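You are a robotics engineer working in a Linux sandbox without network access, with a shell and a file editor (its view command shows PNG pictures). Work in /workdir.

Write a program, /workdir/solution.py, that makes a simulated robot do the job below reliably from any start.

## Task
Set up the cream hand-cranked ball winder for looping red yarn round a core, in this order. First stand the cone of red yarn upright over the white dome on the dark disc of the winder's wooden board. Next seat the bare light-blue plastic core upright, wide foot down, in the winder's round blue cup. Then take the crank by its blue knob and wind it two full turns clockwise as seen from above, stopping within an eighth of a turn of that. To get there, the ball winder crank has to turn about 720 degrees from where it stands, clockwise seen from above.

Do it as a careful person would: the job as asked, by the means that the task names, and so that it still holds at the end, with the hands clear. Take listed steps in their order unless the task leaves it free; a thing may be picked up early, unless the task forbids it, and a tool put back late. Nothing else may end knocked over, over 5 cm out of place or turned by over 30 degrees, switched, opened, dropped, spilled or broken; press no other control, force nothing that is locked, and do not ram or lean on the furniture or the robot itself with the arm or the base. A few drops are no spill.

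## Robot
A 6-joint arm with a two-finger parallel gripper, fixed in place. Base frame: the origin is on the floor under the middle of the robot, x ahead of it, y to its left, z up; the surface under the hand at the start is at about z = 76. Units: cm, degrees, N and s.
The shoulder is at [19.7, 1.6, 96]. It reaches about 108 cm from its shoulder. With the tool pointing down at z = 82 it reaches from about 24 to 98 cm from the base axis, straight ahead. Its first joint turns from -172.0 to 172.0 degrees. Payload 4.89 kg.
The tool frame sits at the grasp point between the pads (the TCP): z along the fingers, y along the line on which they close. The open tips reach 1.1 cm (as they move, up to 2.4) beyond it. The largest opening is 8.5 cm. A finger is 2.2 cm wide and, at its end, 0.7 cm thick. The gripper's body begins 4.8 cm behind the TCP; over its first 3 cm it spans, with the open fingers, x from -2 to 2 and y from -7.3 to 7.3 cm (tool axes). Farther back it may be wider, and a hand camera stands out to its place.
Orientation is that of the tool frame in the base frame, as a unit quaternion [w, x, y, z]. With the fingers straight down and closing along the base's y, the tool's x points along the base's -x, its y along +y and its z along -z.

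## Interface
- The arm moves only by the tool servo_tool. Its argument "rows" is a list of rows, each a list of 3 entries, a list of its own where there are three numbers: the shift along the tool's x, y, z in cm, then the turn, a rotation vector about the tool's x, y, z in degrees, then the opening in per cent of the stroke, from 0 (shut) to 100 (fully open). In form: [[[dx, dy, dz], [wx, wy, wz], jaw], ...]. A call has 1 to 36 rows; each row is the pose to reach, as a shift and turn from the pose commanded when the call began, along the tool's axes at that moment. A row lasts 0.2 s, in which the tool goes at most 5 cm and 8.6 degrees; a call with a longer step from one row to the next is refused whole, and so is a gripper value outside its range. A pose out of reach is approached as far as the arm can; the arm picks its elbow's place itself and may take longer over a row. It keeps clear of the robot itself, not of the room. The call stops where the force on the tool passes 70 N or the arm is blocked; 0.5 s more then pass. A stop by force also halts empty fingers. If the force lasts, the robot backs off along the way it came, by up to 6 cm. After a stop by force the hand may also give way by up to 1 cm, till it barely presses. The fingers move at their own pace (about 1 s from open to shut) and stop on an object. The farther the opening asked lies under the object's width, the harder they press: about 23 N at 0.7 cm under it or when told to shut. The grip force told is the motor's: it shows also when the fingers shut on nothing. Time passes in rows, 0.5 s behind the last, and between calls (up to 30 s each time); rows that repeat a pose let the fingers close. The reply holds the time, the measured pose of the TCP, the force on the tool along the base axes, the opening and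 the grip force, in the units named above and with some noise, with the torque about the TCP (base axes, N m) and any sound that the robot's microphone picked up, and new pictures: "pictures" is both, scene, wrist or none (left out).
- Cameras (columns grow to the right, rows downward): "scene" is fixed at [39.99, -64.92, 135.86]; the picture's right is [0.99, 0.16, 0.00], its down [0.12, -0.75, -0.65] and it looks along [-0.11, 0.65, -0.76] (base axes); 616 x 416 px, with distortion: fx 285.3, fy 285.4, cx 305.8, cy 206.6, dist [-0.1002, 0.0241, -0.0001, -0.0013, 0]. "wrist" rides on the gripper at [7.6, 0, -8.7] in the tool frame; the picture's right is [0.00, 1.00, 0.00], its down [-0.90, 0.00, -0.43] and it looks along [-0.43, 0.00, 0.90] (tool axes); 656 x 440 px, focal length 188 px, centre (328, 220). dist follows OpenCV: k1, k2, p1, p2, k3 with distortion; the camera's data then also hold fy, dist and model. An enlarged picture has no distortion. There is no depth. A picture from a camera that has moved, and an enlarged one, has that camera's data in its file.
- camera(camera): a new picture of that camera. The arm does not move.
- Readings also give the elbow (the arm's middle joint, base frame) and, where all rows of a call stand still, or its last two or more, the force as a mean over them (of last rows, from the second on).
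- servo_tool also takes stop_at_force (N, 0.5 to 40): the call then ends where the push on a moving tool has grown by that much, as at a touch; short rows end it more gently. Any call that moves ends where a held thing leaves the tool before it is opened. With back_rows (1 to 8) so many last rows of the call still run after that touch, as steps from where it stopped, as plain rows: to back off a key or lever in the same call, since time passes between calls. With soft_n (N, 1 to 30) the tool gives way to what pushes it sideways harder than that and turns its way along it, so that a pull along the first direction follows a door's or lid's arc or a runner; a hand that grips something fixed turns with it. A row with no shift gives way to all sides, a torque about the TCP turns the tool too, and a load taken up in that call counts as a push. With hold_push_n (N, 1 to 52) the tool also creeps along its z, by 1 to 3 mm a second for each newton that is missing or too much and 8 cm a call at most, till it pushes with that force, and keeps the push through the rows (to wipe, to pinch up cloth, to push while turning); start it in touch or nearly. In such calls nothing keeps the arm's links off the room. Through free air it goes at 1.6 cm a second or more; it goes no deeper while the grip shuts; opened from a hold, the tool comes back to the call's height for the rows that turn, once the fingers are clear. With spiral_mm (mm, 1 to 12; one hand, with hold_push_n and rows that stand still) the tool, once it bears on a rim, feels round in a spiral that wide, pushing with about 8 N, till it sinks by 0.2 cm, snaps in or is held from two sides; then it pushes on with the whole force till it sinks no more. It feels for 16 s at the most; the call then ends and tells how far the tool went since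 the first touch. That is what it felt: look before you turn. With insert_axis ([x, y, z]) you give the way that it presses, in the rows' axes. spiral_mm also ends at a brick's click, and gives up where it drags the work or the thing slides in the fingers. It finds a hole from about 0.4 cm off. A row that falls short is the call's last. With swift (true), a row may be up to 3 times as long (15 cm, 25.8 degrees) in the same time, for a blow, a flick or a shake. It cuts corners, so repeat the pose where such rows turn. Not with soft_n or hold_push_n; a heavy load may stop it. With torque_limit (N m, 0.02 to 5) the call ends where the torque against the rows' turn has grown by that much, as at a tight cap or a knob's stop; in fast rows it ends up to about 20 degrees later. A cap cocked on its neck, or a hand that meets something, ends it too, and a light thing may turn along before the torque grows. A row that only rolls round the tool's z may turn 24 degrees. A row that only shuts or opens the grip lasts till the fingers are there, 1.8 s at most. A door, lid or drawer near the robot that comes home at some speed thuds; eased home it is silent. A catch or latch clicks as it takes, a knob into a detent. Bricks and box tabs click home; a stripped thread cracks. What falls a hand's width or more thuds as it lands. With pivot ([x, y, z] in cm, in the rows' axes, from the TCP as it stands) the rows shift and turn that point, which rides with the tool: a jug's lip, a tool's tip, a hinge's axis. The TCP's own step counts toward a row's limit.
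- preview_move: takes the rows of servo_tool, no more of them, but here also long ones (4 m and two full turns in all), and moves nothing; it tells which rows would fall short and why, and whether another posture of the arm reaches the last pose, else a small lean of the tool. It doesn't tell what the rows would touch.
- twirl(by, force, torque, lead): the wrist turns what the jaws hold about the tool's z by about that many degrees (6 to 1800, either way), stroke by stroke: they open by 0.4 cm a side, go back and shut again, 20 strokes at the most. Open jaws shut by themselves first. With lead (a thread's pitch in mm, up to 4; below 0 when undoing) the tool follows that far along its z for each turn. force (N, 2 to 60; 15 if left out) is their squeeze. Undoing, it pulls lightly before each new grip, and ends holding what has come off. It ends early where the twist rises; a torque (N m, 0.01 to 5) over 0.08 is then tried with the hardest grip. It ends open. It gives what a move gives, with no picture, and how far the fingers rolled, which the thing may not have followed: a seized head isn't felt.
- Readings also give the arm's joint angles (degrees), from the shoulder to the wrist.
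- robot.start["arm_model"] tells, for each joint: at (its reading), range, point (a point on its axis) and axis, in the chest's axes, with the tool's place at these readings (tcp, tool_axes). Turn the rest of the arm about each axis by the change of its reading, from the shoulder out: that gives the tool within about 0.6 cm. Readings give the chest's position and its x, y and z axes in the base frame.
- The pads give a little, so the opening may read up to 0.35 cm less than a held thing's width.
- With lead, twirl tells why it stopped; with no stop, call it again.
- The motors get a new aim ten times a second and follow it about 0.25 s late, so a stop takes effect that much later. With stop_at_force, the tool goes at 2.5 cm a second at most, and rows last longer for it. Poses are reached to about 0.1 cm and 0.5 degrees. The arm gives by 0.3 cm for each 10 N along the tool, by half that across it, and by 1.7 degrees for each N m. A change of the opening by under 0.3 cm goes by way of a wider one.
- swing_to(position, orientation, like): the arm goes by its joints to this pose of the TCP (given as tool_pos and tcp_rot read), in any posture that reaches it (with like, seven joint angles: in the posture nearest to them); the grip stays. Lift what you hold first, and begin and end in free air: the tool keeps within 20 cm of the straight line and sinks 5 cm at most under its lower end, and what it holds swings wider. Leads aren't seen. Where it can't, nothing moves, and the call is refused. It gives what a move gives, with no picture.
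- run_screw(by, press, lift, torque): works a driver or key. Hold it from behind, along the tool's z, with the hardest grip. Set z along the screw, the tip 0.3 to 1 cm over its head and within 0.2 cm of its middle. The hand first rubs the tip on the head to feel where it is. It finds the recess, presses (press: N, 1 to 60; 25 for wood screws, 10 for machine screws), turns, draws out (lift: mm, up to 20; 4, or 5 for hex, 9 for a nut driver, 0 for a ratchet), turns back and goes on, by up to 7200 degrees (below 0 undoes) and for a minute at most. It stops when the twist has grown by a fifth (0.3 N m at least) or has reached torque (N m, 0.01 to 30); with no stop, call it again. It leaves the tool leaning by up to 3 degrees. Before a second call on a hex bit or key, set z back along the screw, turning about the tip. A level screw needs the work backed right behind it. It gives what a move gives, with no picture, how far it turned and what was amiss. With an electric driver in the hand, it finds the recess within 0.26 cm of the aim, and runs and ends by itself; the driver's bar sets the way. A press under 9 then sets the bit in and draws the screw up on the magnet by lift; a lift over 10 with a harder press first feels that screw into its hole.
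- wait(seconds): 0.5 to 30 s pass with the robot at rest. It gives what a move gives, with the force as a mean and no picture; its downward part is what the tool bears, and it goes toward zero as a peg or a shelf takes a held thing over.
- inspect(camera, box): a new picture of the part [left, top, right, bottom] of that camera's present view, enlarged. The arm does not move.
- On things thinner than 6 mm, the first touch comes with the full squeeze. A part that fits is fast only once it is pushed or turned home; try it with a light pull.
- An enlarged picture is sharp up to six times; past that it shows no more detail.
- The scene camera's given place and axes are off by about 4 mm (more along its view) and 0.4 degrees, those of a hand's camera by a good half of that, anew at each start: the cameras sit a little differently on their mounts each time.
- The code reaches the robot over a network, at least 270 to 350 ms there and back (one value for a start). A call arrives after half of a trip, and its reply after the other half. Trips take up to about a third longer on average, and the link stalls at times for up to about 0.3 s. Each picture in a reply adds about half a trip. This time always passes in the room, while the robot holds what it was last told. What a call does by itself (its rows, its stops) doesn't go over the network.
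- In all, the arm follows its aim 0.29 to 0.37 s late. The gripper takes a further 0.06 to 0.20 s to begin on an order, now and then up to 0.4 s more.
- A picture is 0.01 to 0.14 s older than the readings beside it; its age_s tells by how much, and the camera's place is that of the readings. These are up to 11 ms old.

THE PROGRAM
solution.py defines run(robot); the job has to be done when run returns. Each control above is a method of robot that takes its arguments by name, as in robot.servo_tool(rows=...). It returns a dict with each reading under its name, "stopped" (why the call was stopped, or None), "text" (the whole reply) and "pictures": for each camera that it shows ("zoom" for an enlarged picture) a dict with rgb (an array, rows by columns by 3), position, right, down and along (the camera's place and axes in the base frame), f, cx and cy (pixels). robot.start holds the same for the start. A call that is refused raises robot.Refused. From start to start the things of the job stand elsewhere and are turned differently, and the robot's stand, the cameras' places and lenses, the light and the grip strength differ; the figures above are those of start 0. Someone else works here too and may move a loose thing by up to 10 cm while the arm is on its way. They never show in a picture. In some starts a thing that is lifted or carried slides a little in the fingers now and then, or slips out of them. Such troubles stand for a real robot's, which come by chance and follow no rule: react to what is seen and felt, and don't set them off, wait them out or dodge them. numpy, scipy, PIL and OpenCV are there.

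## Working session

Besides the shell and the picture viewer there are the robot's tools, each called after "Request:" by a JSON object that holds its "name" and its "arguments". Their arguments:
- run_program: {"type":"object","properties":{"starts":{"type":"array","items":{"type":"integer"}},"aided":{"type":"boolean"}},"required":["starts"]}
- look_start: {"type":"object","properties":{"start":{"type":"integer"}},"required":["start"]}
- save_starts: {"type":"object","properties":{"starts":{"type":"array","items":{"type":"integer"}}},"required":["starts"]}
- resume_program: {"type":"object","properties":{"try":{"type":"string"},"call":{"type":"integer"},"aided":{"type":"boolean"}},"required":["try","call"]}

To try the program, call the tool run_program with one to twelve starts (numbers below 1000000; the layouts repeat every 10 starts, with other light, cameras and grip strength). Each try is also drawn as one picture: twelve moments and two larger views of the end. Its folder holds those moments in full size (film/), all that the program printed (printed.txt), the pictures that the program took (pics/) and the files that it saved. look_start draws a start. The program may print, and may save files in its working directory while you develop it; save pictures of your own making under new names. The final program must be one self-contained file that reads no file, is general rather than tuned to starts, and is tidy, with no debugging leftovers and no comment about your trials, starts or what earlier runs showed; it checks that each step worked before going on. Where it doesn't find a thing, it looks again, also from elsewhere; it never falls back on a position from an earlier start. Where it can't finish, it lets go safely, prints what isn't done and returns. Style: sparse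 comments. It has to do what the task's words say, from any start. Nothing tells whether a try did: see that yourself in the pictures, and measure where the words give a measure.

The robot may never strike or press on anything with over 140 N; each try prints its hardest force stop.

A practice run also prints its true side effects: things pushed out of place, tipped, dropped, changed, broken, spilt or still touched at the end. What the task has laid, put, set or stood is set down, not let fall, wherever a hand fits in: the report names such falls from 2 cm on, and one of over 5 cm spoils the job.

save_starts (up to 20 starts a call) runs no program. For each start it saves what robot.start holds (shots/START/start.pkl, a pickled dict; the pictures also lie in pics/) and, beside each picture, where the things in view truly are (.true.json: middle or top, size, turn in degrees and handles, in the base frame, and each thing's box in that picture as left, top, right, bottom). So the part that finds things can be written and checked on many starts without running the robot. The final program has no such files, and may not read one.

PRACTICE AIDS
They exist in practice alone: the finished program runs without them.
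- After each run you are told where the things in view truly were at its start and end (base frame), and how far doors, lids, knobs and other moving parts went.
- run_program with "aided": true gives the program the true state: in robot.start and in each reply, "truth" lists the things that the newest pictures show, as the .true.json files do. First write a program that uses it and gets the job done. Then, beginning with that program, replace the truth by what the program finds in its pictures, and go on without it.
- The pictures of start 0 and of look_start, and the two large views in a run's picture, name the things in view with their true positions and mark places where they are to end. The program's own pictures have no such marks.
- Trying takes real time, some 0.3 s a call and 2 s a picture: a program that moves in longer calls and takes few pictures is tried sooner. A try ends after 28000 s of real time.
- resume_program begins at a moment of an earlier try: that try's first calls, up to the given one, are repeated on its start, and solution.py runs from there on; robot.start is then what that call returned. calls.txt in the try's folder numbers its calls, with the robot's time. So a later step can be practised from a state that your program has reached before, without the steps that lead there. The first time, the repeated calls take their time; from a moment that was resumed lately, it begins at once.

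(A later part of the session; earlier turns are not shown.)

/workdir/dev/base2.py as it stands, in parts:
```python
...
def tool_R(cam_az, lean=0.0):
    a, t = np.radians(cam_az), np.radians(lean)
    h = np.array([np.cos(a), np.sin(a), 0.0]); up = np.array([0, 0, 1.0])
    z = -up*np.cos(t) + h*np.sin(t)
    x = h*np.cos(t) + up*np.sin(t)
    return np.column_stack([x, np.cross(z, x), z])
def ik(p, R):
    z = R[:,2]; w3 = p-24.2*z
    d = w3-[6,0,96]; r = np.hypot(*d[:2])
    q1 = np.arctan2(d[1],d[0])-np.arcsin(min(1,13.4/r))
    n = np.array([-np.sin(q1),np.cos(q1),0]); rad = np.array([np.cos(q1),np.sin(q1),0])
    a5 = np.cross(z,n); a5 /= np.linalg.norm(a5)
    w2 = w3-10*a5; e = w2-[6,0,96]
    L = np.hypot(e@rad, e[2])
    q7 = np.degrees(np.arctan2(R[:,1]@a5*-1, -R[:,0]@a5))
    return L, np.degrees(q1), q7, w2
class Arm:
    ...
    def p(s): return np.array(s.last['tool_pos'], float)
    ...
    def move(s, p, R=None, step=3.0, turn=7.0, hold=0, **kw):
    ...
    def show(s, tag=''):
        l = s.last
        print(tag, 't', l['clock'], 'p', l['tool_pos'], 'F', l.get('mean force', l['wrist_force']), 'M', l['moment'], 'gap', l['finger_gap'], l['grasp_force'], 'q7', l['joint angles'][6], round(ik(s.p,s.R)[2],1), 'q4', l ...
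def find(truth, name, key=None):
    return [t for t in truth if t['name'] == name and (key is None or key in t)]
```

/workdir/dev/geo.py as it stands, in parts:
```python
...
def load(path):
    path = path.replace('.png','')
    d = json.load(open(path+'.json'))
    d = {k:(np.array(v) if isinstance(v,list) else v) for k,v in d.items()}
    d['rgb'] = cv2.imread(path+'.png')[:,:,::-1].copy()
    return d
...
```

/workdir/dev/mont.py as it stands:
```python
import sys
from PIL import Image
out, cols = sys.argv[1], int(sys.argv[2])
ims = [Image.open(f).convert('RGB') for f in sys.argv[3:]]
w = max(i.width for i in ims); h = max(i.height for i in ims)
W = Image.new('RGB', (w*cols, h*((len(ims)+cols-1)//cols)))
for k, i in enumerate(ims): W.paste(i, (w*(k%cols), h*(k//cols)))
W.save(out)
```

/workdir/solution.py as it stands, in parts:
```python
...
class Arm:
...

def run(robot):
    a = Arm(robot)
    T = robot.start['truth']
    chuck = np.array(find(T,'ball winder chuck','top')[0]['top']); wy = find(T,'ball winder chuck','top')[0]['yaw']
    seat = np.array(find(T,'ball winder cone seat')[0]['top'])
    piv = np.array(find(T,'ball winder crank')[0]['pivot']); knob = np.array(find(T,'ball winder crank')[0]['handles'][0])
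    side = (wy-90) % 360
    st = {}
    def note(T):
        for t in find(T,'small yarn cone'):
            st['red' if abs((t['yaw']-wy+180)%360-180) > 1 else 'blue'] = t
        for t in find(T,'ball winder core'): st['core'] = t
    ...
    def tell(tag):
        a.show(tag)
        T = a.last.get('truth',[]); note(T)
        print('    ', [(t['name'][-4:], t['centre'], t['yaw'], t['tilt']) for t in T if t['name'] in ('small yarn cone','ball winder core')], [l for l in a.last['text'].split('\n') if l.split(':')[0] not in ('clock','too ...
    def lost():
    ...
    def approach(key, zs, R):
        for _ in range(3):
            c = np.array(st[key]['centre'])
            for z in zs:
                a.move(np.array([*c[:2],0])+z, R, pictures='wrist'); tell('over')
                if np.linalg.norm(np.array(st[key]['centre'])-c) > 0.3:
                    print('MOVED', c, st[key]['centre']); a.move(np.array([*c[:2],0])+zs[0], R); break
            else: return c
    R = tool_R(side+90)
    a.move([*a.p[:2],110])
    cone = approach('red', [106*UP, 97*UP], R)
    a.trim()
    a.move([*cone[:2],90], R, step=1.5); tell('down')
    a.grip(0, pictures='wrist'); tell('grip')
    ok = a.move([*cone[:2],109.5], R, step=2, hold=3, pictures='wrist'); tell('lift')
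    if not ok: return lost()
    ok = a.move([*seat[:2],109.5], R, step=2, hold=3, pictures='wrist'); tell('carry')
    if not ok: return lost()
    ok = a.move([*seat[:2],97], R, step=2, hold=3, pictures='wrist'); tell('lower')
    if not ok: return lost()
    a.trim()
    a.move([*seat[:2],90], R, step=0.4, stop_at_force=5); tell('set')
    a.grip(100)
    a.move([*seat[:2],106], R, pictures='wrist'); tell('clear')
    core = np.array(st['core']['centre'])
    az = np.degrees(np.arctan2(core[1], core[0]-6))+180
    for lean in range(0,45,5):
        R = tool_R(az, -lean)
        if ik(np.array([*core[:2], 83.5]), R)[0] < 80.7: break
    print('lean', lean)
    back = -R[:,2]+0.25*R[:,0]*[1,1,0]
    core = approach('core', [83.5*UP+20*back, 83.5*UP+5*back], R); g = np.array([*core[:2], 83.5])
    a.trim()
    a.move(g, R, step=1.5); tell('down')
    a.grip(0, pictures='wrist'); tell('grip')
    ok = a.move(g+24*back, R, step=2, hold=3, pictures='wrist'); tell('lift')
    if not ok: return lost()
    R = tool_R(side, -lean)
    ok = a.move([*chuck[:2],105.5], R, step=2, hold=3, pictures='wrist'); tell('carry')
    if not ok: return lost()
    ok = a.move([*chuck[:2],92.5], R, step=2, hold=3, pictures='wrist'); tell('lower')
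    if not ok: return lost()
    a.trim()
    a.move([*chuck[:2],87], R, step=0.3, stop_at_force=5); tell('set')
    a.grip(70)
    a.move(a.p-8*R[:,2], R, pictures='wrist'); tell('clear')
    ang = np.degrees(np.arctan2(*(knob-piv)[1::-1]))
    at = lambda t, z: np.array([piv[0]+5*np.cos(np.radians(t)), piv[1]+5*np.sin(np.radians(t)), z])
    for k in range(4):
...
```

```bash
cd /workdir; for s in 1 8; do cut -c1-200 runs/004_start$s/printed.txt | head -34; echo; done; grep -h "grip\|lift\|carry\|lower" -A1 runs/004_start13/printed.txt runs/004_start15/printed.txt | cut -c1-170
```

```text
over t 5.8 p [36.04, -77.36, 106.16] F [-1.0, 0.5, -0.2] M [0.02, 0.01, 0.04] gap 8.52 0.1 q7 -78.1 78.1 q4 25.5
     [('cone', [36.1, -77.2, 84.7], 2.0, 0), ('core', [83.9, -24.4, 80.7], 117.0, 0), ('cone', [55.0, -60.7, 84.8], 180.0, 1)] []
over t 7.6 p [36.35, -77.17, 97.13] F [1.0, 0.1, 0.2] M [0.05, -0.02, 0.01] gap 8.52 0.2 q7 -77.8 77.8 q4 42.3
     [('cone', [36.1, -77.2, 84.7], 2.0, 0), ('core', [83.9, -24.4, 80.7], 117.0, 0), ('cone', [55.0, -60.7, 84.8], 180.0, 1)] []
   trim [[-0.25, -0.03, -0.13], [0.0, 0.0, 0.0]] -> [0.06 0.02 0.04] [0. 0. 0.]
down t 11.1 p [35.91, -77.23, 89.81] F [1.1, -0.1, -0.7] M [0.0, -0.02, -0.01] gap 8.52 0.0 q7 -78.1 78.1 q4 50.3
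     [('cone', [36.1, -77.2, 84.7], 2.0, 0), ('core', [83.9, -24.4, 80.7], 117.0, 0), ('cone', [55.0, -60.7, 84.8], 180.0, 1)] []
grip t 13.1 p [35.92, -77.21, 89.86] F [0.16, 0.09, -0.04] M [0.0, 0.03, 0.04] gap 6.57 36.4 q7 -78.1 78.1 q4 50.4
     [('cone', [36.1, -77.2, 84.7], 2.0, 0), ('core', [83.9, -24.4, 80.7], 117.0, 0), ('cone', [55.0, -60.7, 84.8], 180.0, 1)] []
lift t 16.8 p [35.89, -76.97, 109.22] F [0.06, 0.19, -1.22] M [0.0, 0.0, -0.02] gap 6.57 36.0 q7 -78.1 78.1 q4 18.3
     [('cone', [36.1, -77.0, 104.1], 2.0, 0), ('core', [83.9, -24.4, 80.7], 117.0, 0), ('cone', [55.0, -60.7, 84.8], 180.0, 1)] []
carry t 22.1 p [57.19, -49.02, 109.08] F [-0.09, 0.01, -1.72] M [0.0, 0.03, 0.0] gap 6.53 36.1 q7 -54.6 54.7 q4 61.4
     [('cone', [57.4, -49.0, 103.9], 2.0, 0), ('core', [83.9, -24.4, 80.7], 117.0, 0), ('cone', [55.0, -60.7, 84.8], 180.0, 1)] []
lower t 25.3 p [57.16, -49.14, 96.94] F [0.16, 0.23, -1.82] M [0.01, -0.02, -0.02] gap 6.53 36.5 q7 -54.7 54.7 q4 75.2
     [('cone', [57.3, -49.1, 91.8], 2.0, 0), ('core', [83.9, -24.4, 80.7], 117.0, 0), ('cone', [55.0, -60.7, 84.8], 180.0, 1)] []
   trim [[0.34, 0.14, 0.06], [0.0, 0.0, 0.0]] -> [0.   0.   0.01] [0. 0. 0.]
STOP stopped in row 16: the force on the tool changed by as much as was asked; the commanded pose now lies on the row's line, as far along as the tool got
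set t 30.9 p [57.52, -48.88, 91.67] F [0.5, -0.5, 0.2] M [0.01, -0.03, -0.01] gap 6.53 35.8 q7 -54.4 54.3 q4 79.3
     [('cone', [57.7, -48.9, 86.5], 2.0, 0), ('core', [83.9, -24.4, 80.7], 117.0, 0), ('cone', [55.0, -60.7, 84.8], 180.0, 1)] ["stopped in row 16: the force on the tool changed by as much as was aske
clear t 34.6 p [57.4, -49.13, 105.77] F [-0.6, 0.7, 0.1] M [0.0, -0.01, 0.04] gap 8.5 0.1 q7 -54.6 54.6 q4 65.5
     [('cone', [57.7, -48.9, 86.5], 2.0, 0), ('core', [83.9, -24.4, 80.7], 117.0, 0), ('cone', [55.0, -60.7, 84.8], 180.0, 1)] []
lean 0
over t 38.1 p [79.14, -22.73, 103.61] F [0.0, 0.1, 0.3] M [-0.01, 0.02, -0.02] gap 8.5 0.1 q7 -9.9 9.8 q4 53.8
     [('cone', [57.7, -48.9, 86.5], 2.0, 0), ('core', [83.9, -24.4, 80.7], 117.0, 0)] []
over t 40.5 p [82.88, -23.77, 88.52] F [0.7, 0.2, -0.2] M [-0.03, -0.01, -0.01] gap 8.5 0.0 q7 -9.3 9.3 q4 58.0
     [('cone', [57.7, -48.9, 86.5], 2.0, 0), ('core', [90.0, -23.1, 80.7], 113.0, 0)] []
MOVED [ 83.9 -24.4  80.7] [90.0, -23.1, 80.7]
over t 44.4 p [85.2, -21.29, 103.55] F [0.7, -0.5, 0.5] M [-0.03, 0.01, 0.0] gap 8.5 0.1 q7 -7.0 6.9 q4 35.8
     [('cone', [57.7, -48.9, 86.5], 2.0, 0), ('core', [91.4, -22.8, 80.7], 113.0, 0)] []
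MOVED [ 90.  -23.1  80.7] [91.4, -22.8, 80.7]
over t 47.0 p [86.71, -21.09, 103.54] F [-0.3, 0.2, -0.2] M [0.02, 0.0, -0.02] gap 8.5 0.2 q7 -6.5 6.5 q4 29.5
     [('cone', [57.7, -48.9, 86.5], 2.0, 0), ('core', [91.4, -22.8, 80.7], 113.0, 0)] []
over t 49.3 p [90.08, -22.42, 88.49] F [-0.1, -0.1, 0.6] M [-0.01, 0.0, -0.03] gap 8.5 0.0 q7 -6.4 6.4 q4 35.4
     [('cone', [57.7, -48.9, 86.5], 2.0, 0), ('core', [91.4, -22.8, 80.7], 113.0, 0)] []

over t 3.5 p [45.53, -34.87, 106.17] F [-1.3, 0.6, 0.3] M [0.04, -0.02, -0.01] gap 8.53 0.1 q7 -11.0 10.9 q4 98.3
     [('cone', [45.5, -34.7, 84.7], -133.0, 0), ('core', [94.0, -43.0, 80.7], -100.0, 0), ('cone', [57.3, -38.9, 84.7], 135.0, 0)] []
over t 5.2 p [45.46, -34.81, 97.04] F [-0.3, -0.2, -0.6] M [0.01, 0.02, 0.0] gap 8.53 0.1 q7 -11.1 11.1 q4 108.0
     [('cone', [45.5, -34.7, 84.7], -133.0, 0), ('core', [94.0, -43.0, 80.7], -100.0, 0), ('cone', [57.3, -38.9, 84.7], 135.0, 0)] []
   trim [[0.04, 0.11, -0.04], [0.06, -0.15, -0.13]] -> [-0.05  0.01  0.04] [-0.04 -0.11 -0.13]
down t 8.6 p [45.44, -34.61, 89.96] F [0.1, 0.3, -0.8] M [0.02, 0.02, 0.0] gap 8.53 0.0 q7 -11.0 10.9 q4 113.9
     [('cone', [45.5, -34.7, 84.7], -133.0, 0), ('core', [94.0, -43.0, 80.7], -100.0, 0), ('cone', [57.3, -38.9, 84.7], 135.0, 0)] []
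grip t 10.9 p [45.42, -34.62, 90.0] F [-0.23, -0.34, 0.08] M [0.02, -0.01, -0.01] gap 6.52 19.8 q7 -11.0 10.9 q4 113.9
     [('cone', [45.5, -34.7, 84.7], -133.0, 0), ('core', [94.0, -43.0, 80.7], -100.0, 0), ('cone', [57.3, -38.9, 84.7], 135.0, 0)] []
lift t 14.7 p [45.45, -34.49, 109.36] F [0.21, 0.32, -1.37] M [-0.02, -0.01, -0.03] gap 6.52 19.9 q7 -10.9 10.8 q4 94.7
     [('cone', [45.5, -34.6, 104.1], -133.0, 0), ('core', [94.0, -43.0, 80.7], -100.0, 0), ('cone', [57.3, -38.9, 84.7], 135.0, 0)] []
carry t 19.0 p [69.69, -25.71, 109.32] F [0.45, 0.35, -1.73] M [0.01, 0.01, 0.02] gap 6.52 20.3 q7 11.9 -11.9 q4 65.9
     [('cone', [69.7, -25.8, 104.0], -133.0, 0), ('core', [94.0, -43.0, 80.7], -100.0, 0), ('cone', [57.3, -38.9, 84.7], 135.0, 0)] []
lower t 22.1 p [69.61, -25.53, 96.86] F [0.06, -0.04, -1.93] M [0.01, 0.0, -0.03] gap 6.52 20.1 q7 12.0 -12.0 q4 80.2
     [('cone', [69.7, -25.6, 91.6], -133.0, 0), ('core', [94.0, -43.0, 80.7], -100.0, 0), ('cone', [57.3, -38.9, 84.7], 135.0, 0)] []
   trim [[-0.01, -0.27, 0.14], [-0.04, -0.11, -0.13]] -> [-0.02  0.04 -0.03] [0.01 0.62 0.33]
STOP stopped in row 16: the force on the tool changed by as much as was asked; the commanded pose now lies on the row's line, as far along as the tool got
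set t 27.6 p [69.65, -25.99, 91.8] F [0.0, 0.2, 0.2] M [0.02, -0.04, 0.03] gap 6.52 19.7 q7 11.2 -11.2 q4 84.5
     [('cone', [69.7, -26.1, 86.5], -133.0, 0), ('core', [94.0, -43.0, 80.7], -100.0, 0), ('cone', [57.3, -38.9, 84.7], 135.0, 0)] ["stopped in row 16: the force on the tool changed by as much as was 
clear t 31.3 p [69.73, -25.93, 105.98] F [0.1, -0.9, -0.2] M [0.02, -0.03, -0.01] gap 8.55 0.1 q7 11.6 -11.6 q4 69.9
     [('cone', [69.7, -26.1, 86.5], -133.0, 0), ('core', [94.0, -43.0, 80.7], -100.0, 0), ('cone', [57.3, -38.9, 84.7], 135.0, 0)] []
lean 20
over t 33.9 p [83.67, -37.9, 102.11] F [0.6, 0.0, -0.1] M [-0.01, -0.05, -0.04] gap 8.55 0.1 q7 -9.4 9.3 q4 55.2
     [('cone', [69.7, -26.1, 86.5], -133.0, 0), ('core', [94.0, -43.0, 80.7], -100.0, 0), ('cone', [57.3, -38.9, 84.7], 135.0, 0)] []
over t 36.3 p [91.4, -41.74, 87.95] F [0.0, 0.7, 0.1] M [-0.01, 0.01, -0.01] gap 8.55 0.0 q7 -8.4 8.4 q4 37.6
     [('cone', [69.7, -26.1, 86.5], -133.0, 0), ('core', [87.3, -43.8, 80.7], -101.0, 0), ('cone', [57.3, -38.9, 84.7], 135.0, 0)] []
MOVED [ 94.  -43.   80.7] [87.3, -43.8, 80.7]
over t 40.2 p [76.95, -38.65, 102.13] F [-0.1, -0.4, 0.6] M [-0.04, 0.0, -0.03] gap 8.55 0.1 q7 -12.7 12.7 q4 69.8
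     [('cone', [69.7, -26.1, 86.5], -133.0, 0), ('core', [87.3, -43.8, 80.7], -101.0, 0), ('cone', [57.3, -38.9, 84.7], 135.0, 0)] []
over t 42.5 p [84.67, -42.48, 88.14] F [-0.1, 0.6, -0.6] M [0.01, 0.0, 0.0] gap 8.55 0.0 q7 -11.4 11.4 q4 57.3
     [('cone', [69.7, -26.1, 86.5], -133.0, 0), ('core', [87.3, -43.8, 80.7], -101.0, 0), ('cone', [57.3, -38.9, 84.7], 135.0, 0)] []
   trim [[0.04, -0.05, 0.06], [0.13, -0.52, -0.02]] -> [-0.01  0.04  0.02] [-0.14  0.37 -0.  ]
down t 45.8 p [87.32, -43.78, 83.49] F [0.9, 0.7, -0.1] M [-0.05, -0.03, 0.0] gap 8.55 0.1 q7 -11.0 10.9 q4 50.8
     [('cone', [69.7, -26.1, 86.5], -133.0, 0), ('core', [87.3, -43.8, 80.7], -101.0, 0), ('cone', [57.3, -38.9, 84.7], 135.0, 0)] []

grip t 10.5 p [38.57, -32.23, 90.31] F [-0.26, -0.26, 0.33] M [0.03, 0.0, 0.04] gap 6.46 28.2 q7 -16.3 16.4 q4 124.1
     [('cone', [38.5, -32.2, 84.7], -35.0, 0), ('core', [82.2, -28.4, 80.7], -149.0, 0), ('cone', [57.3, -46.0, 84.7], 135.0, 0)] []
lift t 14.2 p [38.55, -32.02, 109.7] F [-0.38, 0.28, -1.42] M [-0.01, 0.03, 0.02] gap 6.46 28.2 q7 -16.2 16.3 q4 103.6
     [('cone', [38.5, -32.0, 104.1], -35.0, 0), ('core', [82.2, -28.4, 80.7], -149.0, 0), ('cone', [57.3, -46.0, 84.7], 135.0, 0)] []
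carry t 18.8 p [66.17, -29.14, 109.79] F [0.22, 0.16, -1.4] M [-0.02, 0.0, 0.01] gap 6.46 28.3 q7 8.0 -7.9 q4 69.5
     [('cone', [66.1, -29.1, 104.2], -35.0, 0), ('core', [82.2, -28.4, 80.7], -149.0, 0), ('cone', [57.3, -46.0, 84.7], 135.0, 0)] []
lower t 21.9 p [66.35, -29.2, 97.33] F [0.16, 0.08, -1.95] M [0.01, -0.01, -0.04] gap 6.46 29.2 q7 8.0 -8.0 q4 83.1
     [('cone', [66.3, -29.2, 91.7], -35.0, 0), ('core', [82.2, -28.4, 80.7], -149.0, 0), ('cone', [57.3, -46.0, 84.7], 135.0, 0)] []
--
grip t 40.7 p [82.09, -28.51, 83.52] F [0.07, -0.09, 0.09] M [0.0, 0.01, -0.03] gap 3.47 28.5 q7 -9.4 9.4 q4 59.0
     [('cone', [65.9, -29.3, 86.5], -34.0, 0), ('core', [82.1, -28.5, 80.7], -149.0, 0), ('cone', [57.3, -46.0, 84.7], 135.0, 0)] []
--
lift t 45.4 p [76.61, -26.28, 107.66] F [-0.07, 0.5, 0.07] M [0.01, -0.04, 0.02] gap 0.0 23.7 q7 -10.1 10.1 q4 51.9
     [('cone', [65.9, -29.3, 86.5], -34.0, 0), ('core', [76.6, -26.3, 81.9], -175.0, 0), ('cone', [57.3, -46.0, 84.7], 135.0, 0)] ['heard: thud', 'stopped in row 16: the 
--
grip t 12.0 p [40.37, -36.56, 89.88] F [-0.27, 0.15, -0.04] M [-0.01, 0.02, 0.02] gap 6.47 40.6 q7 -17.1 17.2 q4 117.6
     [('cone', [40.3, -36.5, 84.7], 16.0, 0), ('core', [87.5, -40.3, 80.7], 32.0, 0), ('cone', [55.9, -44.5, 84.7], 135.0, 0)] []
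lift t 15.7 p [40.44, -36.55, 109.23] F [-0.28, 0.0, -1.19] M [0.03, 0.01, 0.03] gap 6.47 40.6 q7 -17.0 17.0 q4 98.0
     [('cone', [40.4, -36.5, 104.1], 16.0, 0), ('core', [87.5, -40.3, 80.7], 32.0, 0), ('cone', [55.9, -44.5, 84.7], 135.0, 0)] []
carry t 20.3 p [66.03, -29.4, 109.4] F [0.03, 0.03, -1.19] M [0.02, -0.01, 0.05] gap 6.42 36.7 q7 7.5 -7.5 q4 69.7
     [('cone', [66.0, -29.3, 103.8], 18.0, 0), ('core', [87.5, -40.3, 80.7], 32.0, 0), ('cone', [55.9, -44.5, 84.7], 135.0, 0)] []
lower t 23.4 p [66.26, -29.34, 96.73] F [0.23, -0.08, -1.83] M [-0.02, 0.02, -0.04] gap 6.42 36.6 q7 7.7 -7.6 q4 83.4
     [('cone', [66.2, -29.3, 91.1], 18.0, 0), ('core', [87.5, -40.3, 80.7], 32.0, 0), ('cone', [55.9, -44.5, 84.7], 135.0, 0)] []
--
grip t 43.0 p [87.51, -40.35, 83.55] F [0.14, -0.01, 0.09] M [0.0, 0.01, 0.07] gap 3.45 41.8 q7 -8.6 8.7 q4 31.8
     [('cone', [65.8, -29.3, 86.5], 18.0, 0), ('core', [87.5, -40.3, 80.7], 32.0, 0), ('cone', [55.9, -44.5, 84.7], 135.0, 0)] []
--
lift t 46.4 p [81.87, -37.42, 101.9] F [1.0, -1.4, -3.4] M [0.04, 0.04, 0.02] gap 0.02 31.0 q7 -9.2 9.2 q4 38.3
     [('cone', [65.8, -29.3, 86.5], 18.0, 0), ('core', [84.2, -38.5, 80.7], 36.0, 0), ('cone', [55.9, -44.5, 84.7], 135.0, 0)] ['heard: thud', 'stopped in row 12: the hel
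```

```bash
cd /workdir; sed -i 's/q7 = np.degrees(np.arctan2(R\[:,1\]@a5\*-1, -R\[:,0\]@a5))/q7 = np.degrees(np.arctan2(R[:,1]@a5, -R[:,0]@a5))/' dev/base2.py
python3 - <<'EOF'
s=open('/workdir/solution.py').read()
body=s[s.index('\ndef run(robot):'):]
body=body.replace("    R = tool_R(side+90)\n    a.move([*a.p[:2],110])\n", '''    a.move([*a.p[:2],110])
    def zoom(cam, pic, P, r):
        q = np.array(P)-pic['position']; d = q@pic['along']
        u, v, h = pic['cx']+pic['f']*(q@pic['right'])/d, pic['cy']+pic['f']*(q@pic['down'])/d, pic['f']*r/d
        H, W = pic['rgb'].shape[:2]
        z = robot.inspect(camera=cam, box=[max(0,u-1.5*h), max(0,v-h), min(W,u+1.5*h), min(H,v+h)])
        meta.append((cam, a.p, a.R, z['pictures']['zoom'], a.last['joint angles'], a.last['finger_gap']))
    meta = []
    mid = (chuck+seat+knob)/3
    for az, lean, dist in ((90,0,30),(210,0,30),(10,0,30),(side,-35,30),(side+50,-35,30)):
        R = tool_R(az, lean)
        d = R@np.array([-0.2,0,0.98])
        a.move(mid-d*dist-R@np.array([7.6,0,-8.7]), R, hold=2, pictures='wrist'); tell('view')
        meta.append(('wide', a.p, a.R, a.last['pictures']['wrist'], a.last['joint angles'], a.last['finger_gap']))
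        for P, r in ((chuck+[0,0,1],5),(seat+[0,0,1],6.5),((knob+piv)/2,6)):
            zoom('wrist', a.last['pictures']['wrist'], P, r)
        if lean: zoom('wrist', a.last['pictures']['wrist'], find(T,'ball winder guide arm')[0]['centre'], 9)
    for az in (100,190):
        a.move([55,-20,106], tool_R(az), pictures='scene')
        zoom('scene', a.last['pictures']['scene'], a.p+[0,0,7], 12)
    meta.append(('wide', a.p, a.R, a.last['pictures']['scene'], a.last['joint angles'], a.last['finger_gap']))
    R = tool_R(side+90)
''')
body=body.replace("tell('grip')\n    ok = a.move([*cone[:2],109.5]", "tell('grip')\n    ok = a.move([*cone[:2],109.5]")
body=body.replace("    a.move([*seat[:2],97]","    a.move([*seat[:2],97]")
body=body.replace("    ok = a.move([*seat[:2],97]", "    zoom('wrist', a.last['pictures']['wrist'], a.p-[0,0,3], 7)\n    a.move(a.ap, pictures='scene'); zoom('scene', a.last['pictures']['scene'], a.p-[0,0,3], 14)\n    ok = a.move([*seat[:2],97]")
body=body.replace("    ok = a.move([*chuck[:2],92.5]", "    zoom('wrist', a.last['pictures']['wrist'], a.p-[0,0,2], 5)\n    a.move(a.ap, pictures='scene'); zoom('scene', a.last['pictures']['scene'], a.p-[0,0,0], 10)\n    pickle.dump(meta, open('meta.pkl','wb'))\n    ok = a.move([*chuck[:2],92.5]")
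body=body.replace("        a.show(tag)\n","        a.show(tag)\n        if tag in ('view','crank','grip','above'): note(a.last.get('truth',[])); return\n")
open('/workdir/solution.py','w').write(open('/workdir/dev/base2.py').read()+body)
EOF
```

```text
(no output)
```

Request:
{"name": "run_program", "arguments": {"starts": [7], "aided": true}}

```text
start 7: the program ran to its end; ended at 211 s after 90 calls; force stops 0; side effects: none; picture: runs/005_start7/film.png
truly, at the start (base frame, cm): small yarn cone middle [39.2, -33.0, 84.7], turned -58.0 degrees; ball winder cone seat top [69.6, -25.8, 77.8], turned 135.0 degrees; ball winder core middle [93.3, -30.5, 80.7], turned 93.0 degrees; ball winder chuck top [59.5, -18.5, 81.4], turned 135.0 degrees; ball winder crank middle [65.1, -2.8, 82.3], turned to 0.0 degrees (shut 0.0, open 360.0); ball winder guide arm middle [49.5, -12.7, 86.8], turned to 0.0 degrees (shut 0.0, open 75.0); ball winder chuck middle [59.5, -18.5, 81.1], turned to 0.0 degrees (shut 0.0, open 360.0); small yarn cone middle [58.7, -40.3, 84.7], turned 135.0 degrees
truly, at the end (base frame, cm): small yarn cone middle [69.5, -25.8, 86.5], turned -58.0 degrees; ball winder core middle [59.4, -18.6, 86.1], turned -24.0 degrees; ball winder chuck top [59.5, -18.5, 81.4], turned 135.0 degrees; ball winder crank middle [65.0, -2.8, 82.3], turned to 719.3 degrees (shut 0.0, open 360.0); ball winder guide arm middle [49.5, -12.7, 86.8], turned to 0.0 degrees (shut 0.0, open 75.0); ball winder chuck middle [59.5, -18.5, 81.1], turned to 2877.4 degrees (shut 0.0, open 360.0); small yarn cone middle [58.7, -40.3, 84.7], turned 135.0 degrees
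truly, parts that move: ball winder crank turns from 0 (shut) to 360 (open) degrees: 0 at the start, -0.7 to 719.3 on the way, 719.3 at the end; ball winder guide arm turns from 0 (shut) to 75 (open) degrees: 0 at the start, 0 to 0 on the way, 0 at the end; ball winder chuck turns from 0 (shut) to 360 (open) degrees: 0 at the start, -2.7 to 2877.4 on the way, 2877.4 at the end; spool winder guide arm turns from 0 (shut) to 75 (open) degrees: 0 at the start, 0 to 0 on the way, 0 at the end; spool winder run key slides from 0 (shut) to 2 (open) mm: -0 at the start, -0 to -0 on the way, -0 at the end; spool winder chuck turns from 0 (shut) to 360 (open) degrees: -0 at the start, -0 to -0 on the way, -0 at the end; counter zero key slides from 0 (shut) to 2 (open) mm: -0 at the start, -0 to -0 on the way, -0 at the end
0.8, -0.1] M [0.01, 0.01, -0.01] gap 5.08 0.1 q7 -68.9 -68.9 q4 107.2
[{'name': 'ball winder crank', 'centre': [60.1, -7.8, 82.3], 'handles': [[59.1, -8.9, 83.8]], 'moves': 'turns', 'axis': [0.0, 0.0, -1.0], 'pivot': [62.6, -5.3, 80.2], 'now': 179.6, 'shut_open': [0.0, 360.0]}]
   trim [[0.11, -0.01, -0.01], [0.26, -0.02, -0.23]] -> [ 0.02 -0.03 -0.03] [-0.28  0.38  0.28]
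grip t 148.2 p [59.05, -8.81, 84.82] F [-0.19, -0.14, 0.57] M [-0.27, -0.45, 0.0] gap 2.3 39.1 q7 -69.3 -69.3 q4 115.1
crank t 152.2 p [59.04, -1.78, 84.81] F [0.1, -1.6, 0.1] M [-0.12, -0.19, -0.06] gap 2.3 38.3 q7 28.3 28.2 q4 116.3
crank t 156.2 p [66.07, -1.68, 84.82] F [1.0, -2.8, 0.9] M [0.12, 0.52, 0.16] gap 2.3 38.4 q7 120.1 120.1 q4 104.2
above t 166.3 p [66.02, -1.61, 95.97] F [0.1, 0.1, 0.2] M [0.01, 0.01, 0.02] gap 5.07 0.1 q7 -59.9 -60.0 q4 97.1
[{'name': 'ball winder crank', 'centre': [65.0, -2.8, 82.3], 'handles': [[66.0, -1.7, 83.8]], 'moves': 'turns', 'axis': [0.0, 0.0, -1.0], 'pivot': [62.6, -5.3, 80.2], 'now': 358.8, 'shut_open': [0.0, 360.0]}]
   trim [[0.1, -0.19, -0.03], [-0.09, 0.21, 0.28]] -> [-0.01  0.09  0.07] [0.02 0.26 0.28]
grip t 172.4 p [66.16, -1.82, 84.76] F [0.11, 0.46, 0.44] M [-0.16, -0.37, 0.03] gap 2.33 38.7 q7 -59.8 -59.7 q4 104.1
crank t 176.4 p [66.07, -8.87, 84.75] F [-2.0, 0.3, 1.4] M [0.01, 0.37, 0.12] gap 2.33 39.4 q7 23.9 23.9 q4 103.0
crank t 180.5 p [59.07, -8.91, 84.76] F [-4.2, 0.6, -0.1] M [0.05, -0.25, 0.21] gap 2.33 38.4 q7 110.9 111.1 q4 114.7
above t 190.5 p [59.05, -8.89, 96.0] F [-0.5, 0.4, 0.7] M [0.03, -0.02, 0.0] gap 5.09 0.0 q7 -69.0 -69.1 q4 107.1
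[{'name': 'ball winder crank', 'centre': [60.1, -7.8, 82.3], 'handles': [[59.1, -8.9, 83.8]], 'moves': 'turns', 'axis': [0.0, 0.0, -1.0], 'pivot': [62.6, -5.3, 80.2], 'now': 539.0, 'shut_open': [0.0, 360.0]}]
   trim [[-0.12, 0.08, -0.06], [-0.11, -0.04, 0.03]] -> [ 0.01 -0.08  0.02] [-0.26  0.02  0.03]
grip t 196.4 p [59.01, -8.81, 84.79] F [0.29, -0.1, 0.39] M [0.32, 0.53, 0.06] gap 2.32 38.6 q7 -68.8 -68.9 q4 115.0
crank t 200.4 p [59.02, -1.74, 84.78] F [1.9, 1.7, 2.4] M [-0.18, 0.11, 0.06] gap 2.32 38.5 q7 28.2 28.2 q4 116.1
crank t 204.5 p [66.11, -1.68, 84.77] F [0.2, 0.7, 0.0] M [0.09, 0.29, 0.03] gap 2.32 38.7 q7 120.4 120.5 q4 104.1
end t 210.2 p [65.71, -1.84, 105.91] F [0.0, 0.6, 0.2] M [-0.01, 0.03, -0.03] gap 5.09 0.0 q7 120.2 120.2 q4 87.4
     [('cone', [69.5, -25.8, 86.5], -58.0, 0), ('core', [59.4, -18.6, 86.1], -24.0, 0), ('cone', [58.7, -40.3, 84.7], 135.0, 0)] []
```

```bash
cd /workdir; ls runs/005_start7; python3 -c "
import pickle
from PIL import Image
m=pickle.load(open('runs/005_start7/meta.pkl','rb'))
for i,x in enumerate(m):
    print(i,x[0],x[1],round(x[3]['f']),x[5]); Image.fromarray(x[3]['rgb']).save(f'/tmp/c{i:02d}.png')
"; python3 dev/mont.py /tmp/m.png 3 /tmp/c22.png /tmp/c23.png /tmp/c25.png /tmp/c26.png /tmp/c27.png /tmp/c28.png /tmp/c16.png /tmp/c21.png /tmp/c15.png
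```

```text
calls.txt
film
film.png
meta.pkl
pics
printed.txt
solution.py
0 wide [ 65.16 -17.1  101.74] 188 8.52
1 wrist [ 65.16 -17.1  101.74] 1277 8.52
2 wrist [ 65.16 -17.1  101.74] 1198 8.52
3 wrist [ 65.16 -17.1  101.74] 841 8.52
4 wide [ 66.42 -14.67 101.73] 188 8.52
5 wrist [ 66.42 -14.67 101.73] 1101 8.52
6 wrist [ 66.42 -14.67 101.73] 1030 8.52
7 wrist [ 66.42 -14.67 101.73] 1114 8.52
8 wide [ 63.5  -15.67 101.75] 188 8.52
9 wrist [ 63.5  -15.67 101.75] 1333 8.52
10 wrist [ 63.5  -15.67 101.75] 1009 8.52
11 wrist [ 63.5  -15.67 101.75] 1008 8.52
12 wide [72.54 -7.9  98.78] 188 8.52
13 wrist [72.54 -7.9  98.78] 1478 8.52
14 wrist [72.54 -7.9  98.78] 1138 8.52
15 wrist [72.54 -7.9  98.78] 794 8.52
16 wrist [72.54 -7.9  98.78] 832 8.52
17 wide [64.09 -4.87 98.87] 188 8.52
18 wrist [64.09 -4.87 98.87] 1347 8.52
19 wrist [64.09 -4.87 98.87] 1334 8.52
20 wrist [64.09 -4.87 98.87] 670 8.52
21 wrist [64.09 -4.87 98.87] 555 8.52
22 scene [ 55.   -20.05 106.13] 598 8.52
23 scene [ 55.02 -20.04 106.07] 599 8.52
24 wide [ 55.02 -20.04 106.07] 236 8.52
25 wrist [ 69.51 -25.82 109.54] 434 6.46
26 scene [ 69.51 -25.82 109.55] 675 6.46
27 wrist [ 59.35 -18.57 105.56] 565 3.49
28 scene [ 59.35 -18.57 105.55] 910 3.49
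```

View /tmp/m.png

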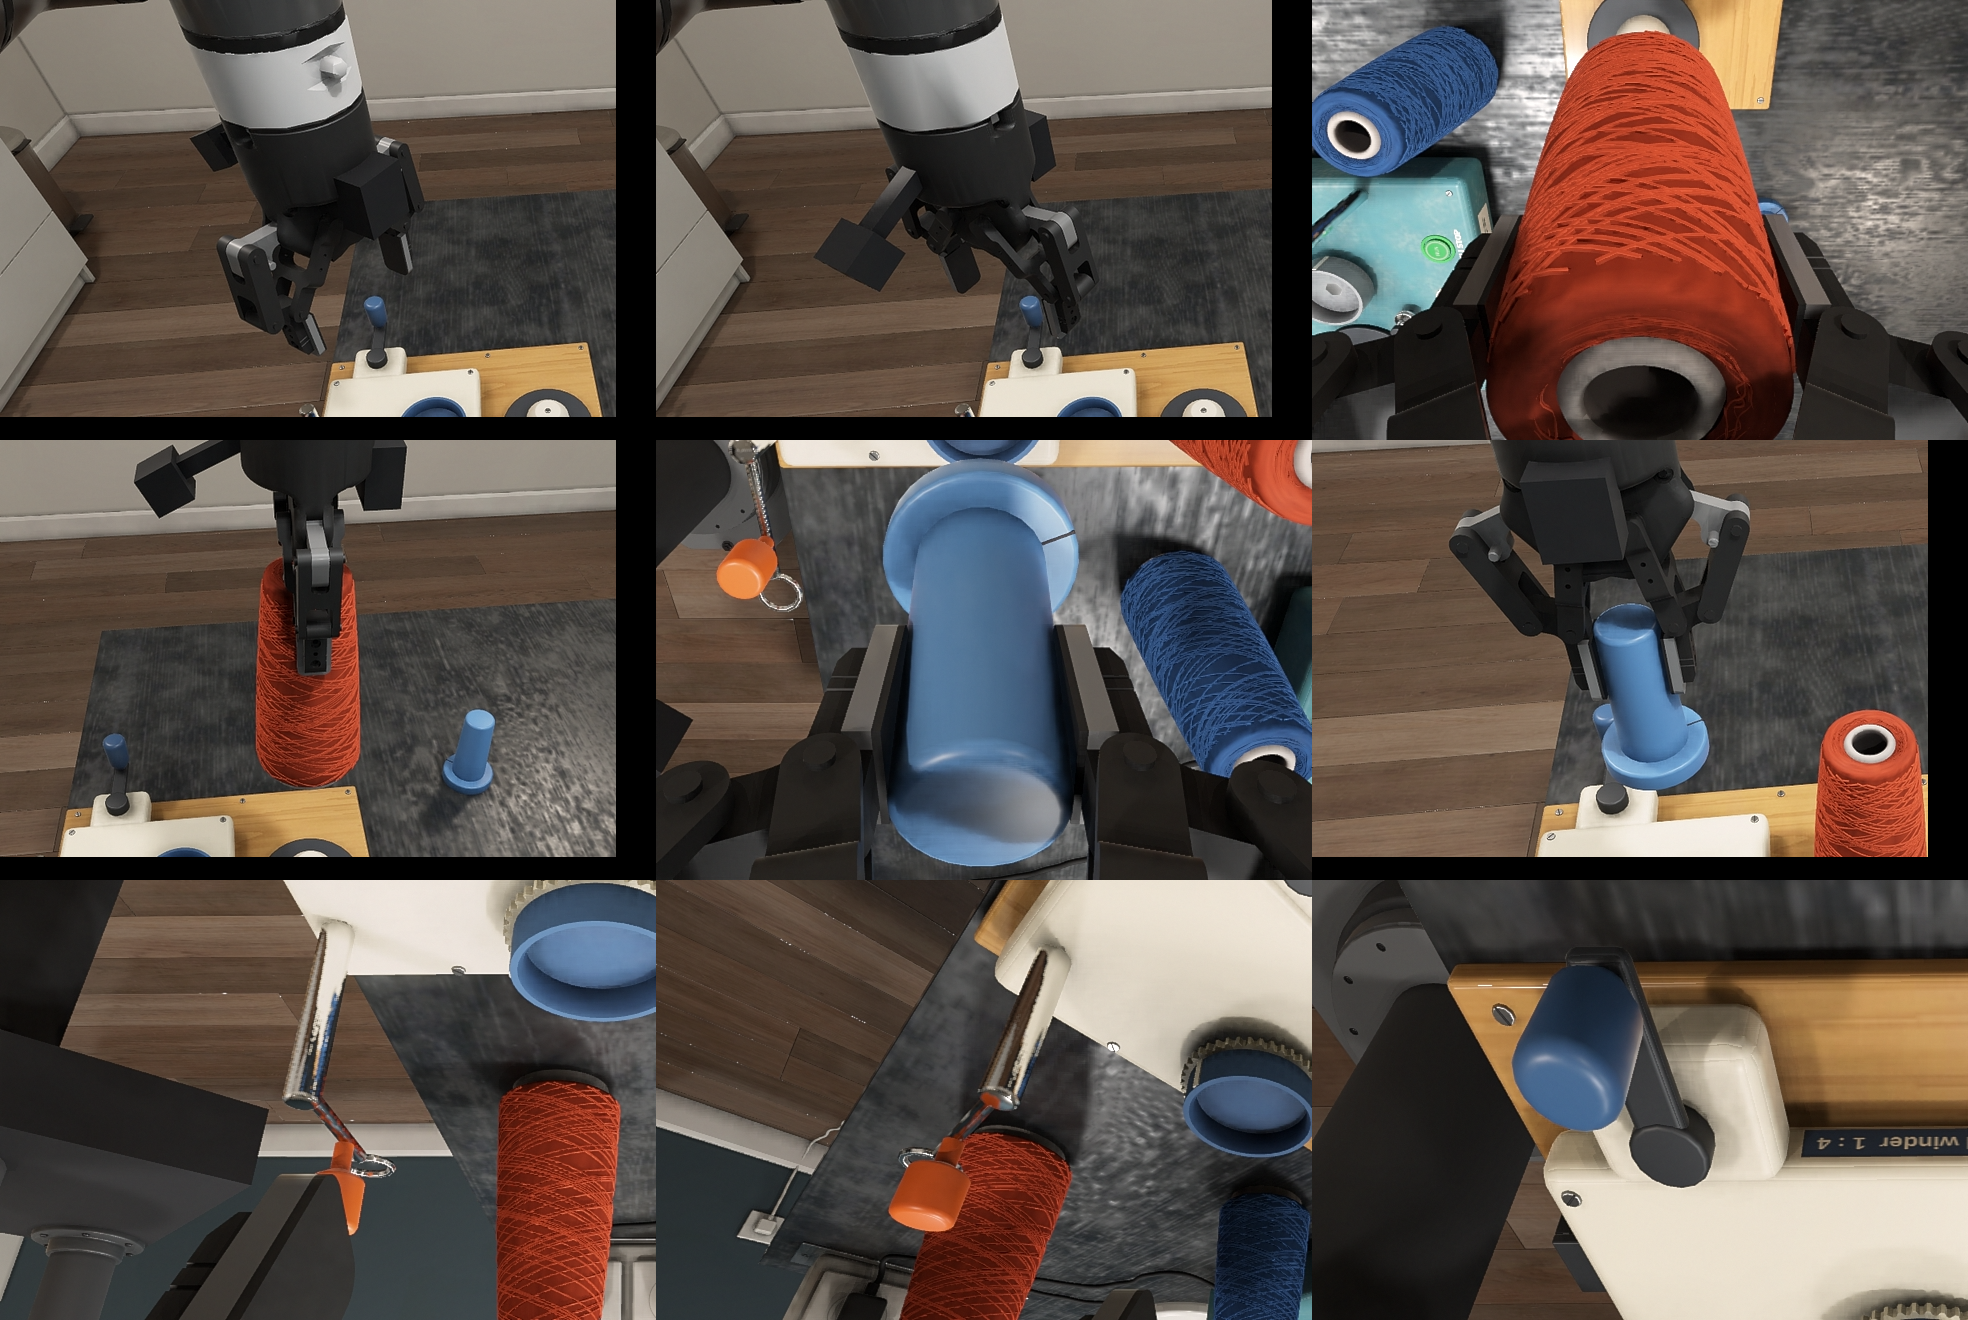

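```bash
cd /workdir; cat > dev/vis0.py <<'EOF'
import numpy as np, cv2
from scipy.ndimage import map_coordinates
UP = np.array([0,0,1.0])
def unit(v): return v/np.linalg.norm(v,axis=-1,keepdims=True)
class Shot:
    def __init__(s, pic):
        s.rgb = cv2.GaussianBlur(pic['rgb'].astype(np.float32),(0,0),0.8); s.raw=pic['rgb']
        s.origin = np.array(pic['position'],float); s.axes = np.array([pic['right'],pic['down'],pic['along']],float)
        s.f = pic['f']; s.c = np.array([pic['cx'],pic['cy']])-0.5; s.mount=np.zeros(6); s.b={}
    def project(s,P,mount=None):
        m = s.mount if mount is None else mount
        Q = (P-s.origin)@s.axes.T
        Q = Q+m[:3]+np.cross(np.radians(m[3:]),Q)
        return Q[...,:2]/np.maximum(Q[...,2:],0.5)*s.f+s.c
    def colour(s,name):
        r,g,b = s.rgb.transpose(2,0,1); t=r+g+b+15
        if name=='red': return (r-g>0.25*t), r-g
        if name=='blue': return (b-r>0.13*t)&(b-g>0.22*(b-r)), b-r
        if name=='disc': return (r-b<0.09*t), b-r
    def border(s,name):
        if name in s.b: return s.b[name]
        m,ch = s.colour(name)
        m = cv2.morphologyEx(m.astype(np.uint8),cv2.MORPH_OPEN,np.ones((3,3)))
        soft = cv2.GaussianBlur(m.astype(np.float32),(0,0),2)
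        cs = cv2.findContours(m,cv2.RETR_LIST,cv2.CHAIN_APPROX_NONE)[0]
        p = np.vstack([c[::3,0] for c in cs])
        H,W=m.shape
        p = p[(p.min(1)>3)&(p[:,0]<W-4)&(p[:,1]<H-4)]
        gy,gx=np.gradient(soft); n=-unit(np.c_[gx[p[:,1],p[:,0]],gy[p[:,1],p[:,0]]]+1e-9)
        st=np.arange(-4,4.01,.5); q=p[:,None]+n[:,None]*st[:,None]
        d=np.maximum(-np.gradient(map_coordinates(ch,[q[...,1],q[...,0]],order=1,mode='nearest'),axis=1),0)**3+1e-9
        s.b[name]=(p+n*((d@st)/d.sum(1))[:,None],n)
        return s.b[name]
def solid(shape,foot,axis=UP):
    e1=unit(np.cross(axis,[0.3,0.8,0.52])); e2=np.cross(axis,e1)
    t=np.linspace(0,2*np.pi,48,endpoint=False); ring=np.outer(np.cos(t),e1)+np.outer(np.sin(t),e2)
    return [np.vstack([foot+h*axis+r*ring for h,r in part]) for part in shape]
def match(parts,p):
    best=None; base=0
    for uv in parts:
        i=cv2.convexHull(uv.astype(np.float32),returnPoints=False)[:,0]; j=np.roll(i,-1)
        e=uv[j]-uv[i]; L=np.linalg.norm(e,axis=1)+1e-9; n=np.c_[e[:,1],-e[:,0]]/L[:,None]
        D=p@n.T-(uv[i]*n).sum(1); D[:,L<1e-3]=-1e9; k=D.argmax(1)
        t=np.clip(((p-uv[i][k])*e[k]).sum(1)/L[k]**2,0,1)
        row=np.c_[D[np.arange(len(p)),k],n[k],i[k]+base,j[k]+base,t]; base+=len(uv)
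        best=row if best is None else np.where(row[:,:1]<best[:,:1],row,best)
    return best
def adjust(x0,spread,sights,gates=(20,20,10,10,5,5,3,3,2,2)):
    x0=np.array(x0,float); x=x0.copy(); spread=np.array(spread,float)
    for gate in gates:
        A=np.diag(1/spread**2); b=(x0-x)/spread**2; info=[]
        for (p,n),draw in sights:
            parts=draw(x); m=match(parts,p); ok=(abs(m[:,0])<2*gate)&((m[:,1:3]*n).sum(1)>0.75); m=m[ok]
            uv=np.vstack(parts); i,j,t=m[:,3].astype(int),m[:,4].astype(int),m[:,5:]
            J=[]
            for k in range(len(x)):
                d=(np.vstack(draw(x+1e-3*np.eye(len(x))[k]))-uv)*1e3
                J.append(((d[i]*(1-t)+d[j]*t)*m[:,1:3]).sum(1))
            J=np.array(J); w=(1-(m[:,0]/(2*gate))**2)**2/9
            A+=(J*w)@J.T; b+=(J*w)@m[:,0]; info.append((len(m),round(float(np.mean(m[:,0])),2),round(float(np.std(m[:,0])),2)))
        x+=np.linalg.solve(A,b)
    return x,info,np.sqrt(np.diag(np.linalg.inv(A)))
def overlay(shot,parts,name=None):
    im=shot.raw[:,:,::-1].copy()
    if name:
        for q in shot.border(name)[0]: cv2.circle(im,tuple(np.round(q).astype(int).tolist()),1,(255,0,255),-1)
    for uv in parts: cv2.polylines(im,[cv2.convexHull(np.round(uv*16).astype(np.int32))],True,(0,255,0),1,cv2.LINE_AA,4)
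    return im
EOF
cat > dev/cal1.py <<'EOF'
import sys,pickle; sys.path.insert(0,'dev')
from vis0 import *
np.set_printoptions(precision=3,suppress=True,linewidth=200)
M=pickle.load(open('runs/005_start7/meta.pkl','rb')); S=[Shot(m[3]) for m in M]
cup=[1,5,9,13,18]; disc=[2,6,10,14,19]; knob=[3,7,11,15,20]
# x: mount6, cup xy, cup z0,z1,r, disc xy, z0,z1,r, knob xy, z0,r0,z1,r1,z2,r2
x0=[0]*6+[59.5,-18.5,81.0,83.1,3.5, 69.6,-25.8,77.3,77.8,5.1, 66.1,-1.8,82,0.9,84.8,1.15,85.4,0.8]
sp=[.3]*3+[.3]*3+[1]*18
def mk(s,f): return lambda x:[s.project(P,x[:6]) for P in f(x)]
fc=lambda x: solid([[(x[8],x[10]),(x[9],x[10])]],np.array([x[6],x[7],0]))
fd=lambda x: solid([[(x[13],x[15]),(x[14],x[15])]],np.array([x[11],x[12],0]))
fk=lambda x: solid([[(x[18],x[19]),(x[20],x[21]),(x[22],x[23])]],np.array([x[16],x[17],0]))
L=[(i,'blue',fc) for i in cup]+[(i,'disc',fd) for i in disc]+[(i,'blue',fk) for i in knob]
x,info,sd=adjust(x0,sp,[(S[i].border(c),mk(S[i],f)) for i,c,f in L])
print(x[:6],x[6:11],x[11:16],x[16:],sep='\n'); print(info); print(sd)
for k,(i,c,f) in enumerate(L): cv2.imwrite(f'/tmp/f{k:02d}.png',overlay(S[i],mk(S[i],f)(x),c))
np.save('/tmp/mount7.npy',x[:6])
EOF
python3 dev/cal1.py; python3 dev/mont.py /tmp/m.png 3 /tmp/f0[03458].png /tmp/f09.png /tmp/f1[034].png
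```

```text
[-0.048  0.107 -0.079  0.356  0.233 -0.004]
[ 59.534 -18.46   81.058  82.898   3.572]
[ 69.62  -25.644  77.797  77.833   5.169]
[66.035 -1.718 82.173  1.071 84.964  1.153 85.237  1.051]
[(277, -0.13, 0.62), (318, -0.0, 0.33), (296, -0.06, 0.6), (284, 0.04, 0.63), (259, 0.04, 0.6), (286, -0.1, 1.33), (287, -0.12, 0.83), (287, -0.02, 0.85), (277, -0.54, 1.51), (238, -1.17, 1.7), (92, -0.19, 0.58), (79, -0.0, 0.55), (104, -0.59, 0.99), (111, 0.5, 0.98), (105, 0.05, 0.95)]
[0.022 0.071 0.265 0.047 0.056 0.067 0.05  0.029 0.01  0.022 0.033 0.045 0.094 0.036 0.033 0.047 0.022 0.125 0.036 0.015 0.052 0.013 0.064 0.031]
```

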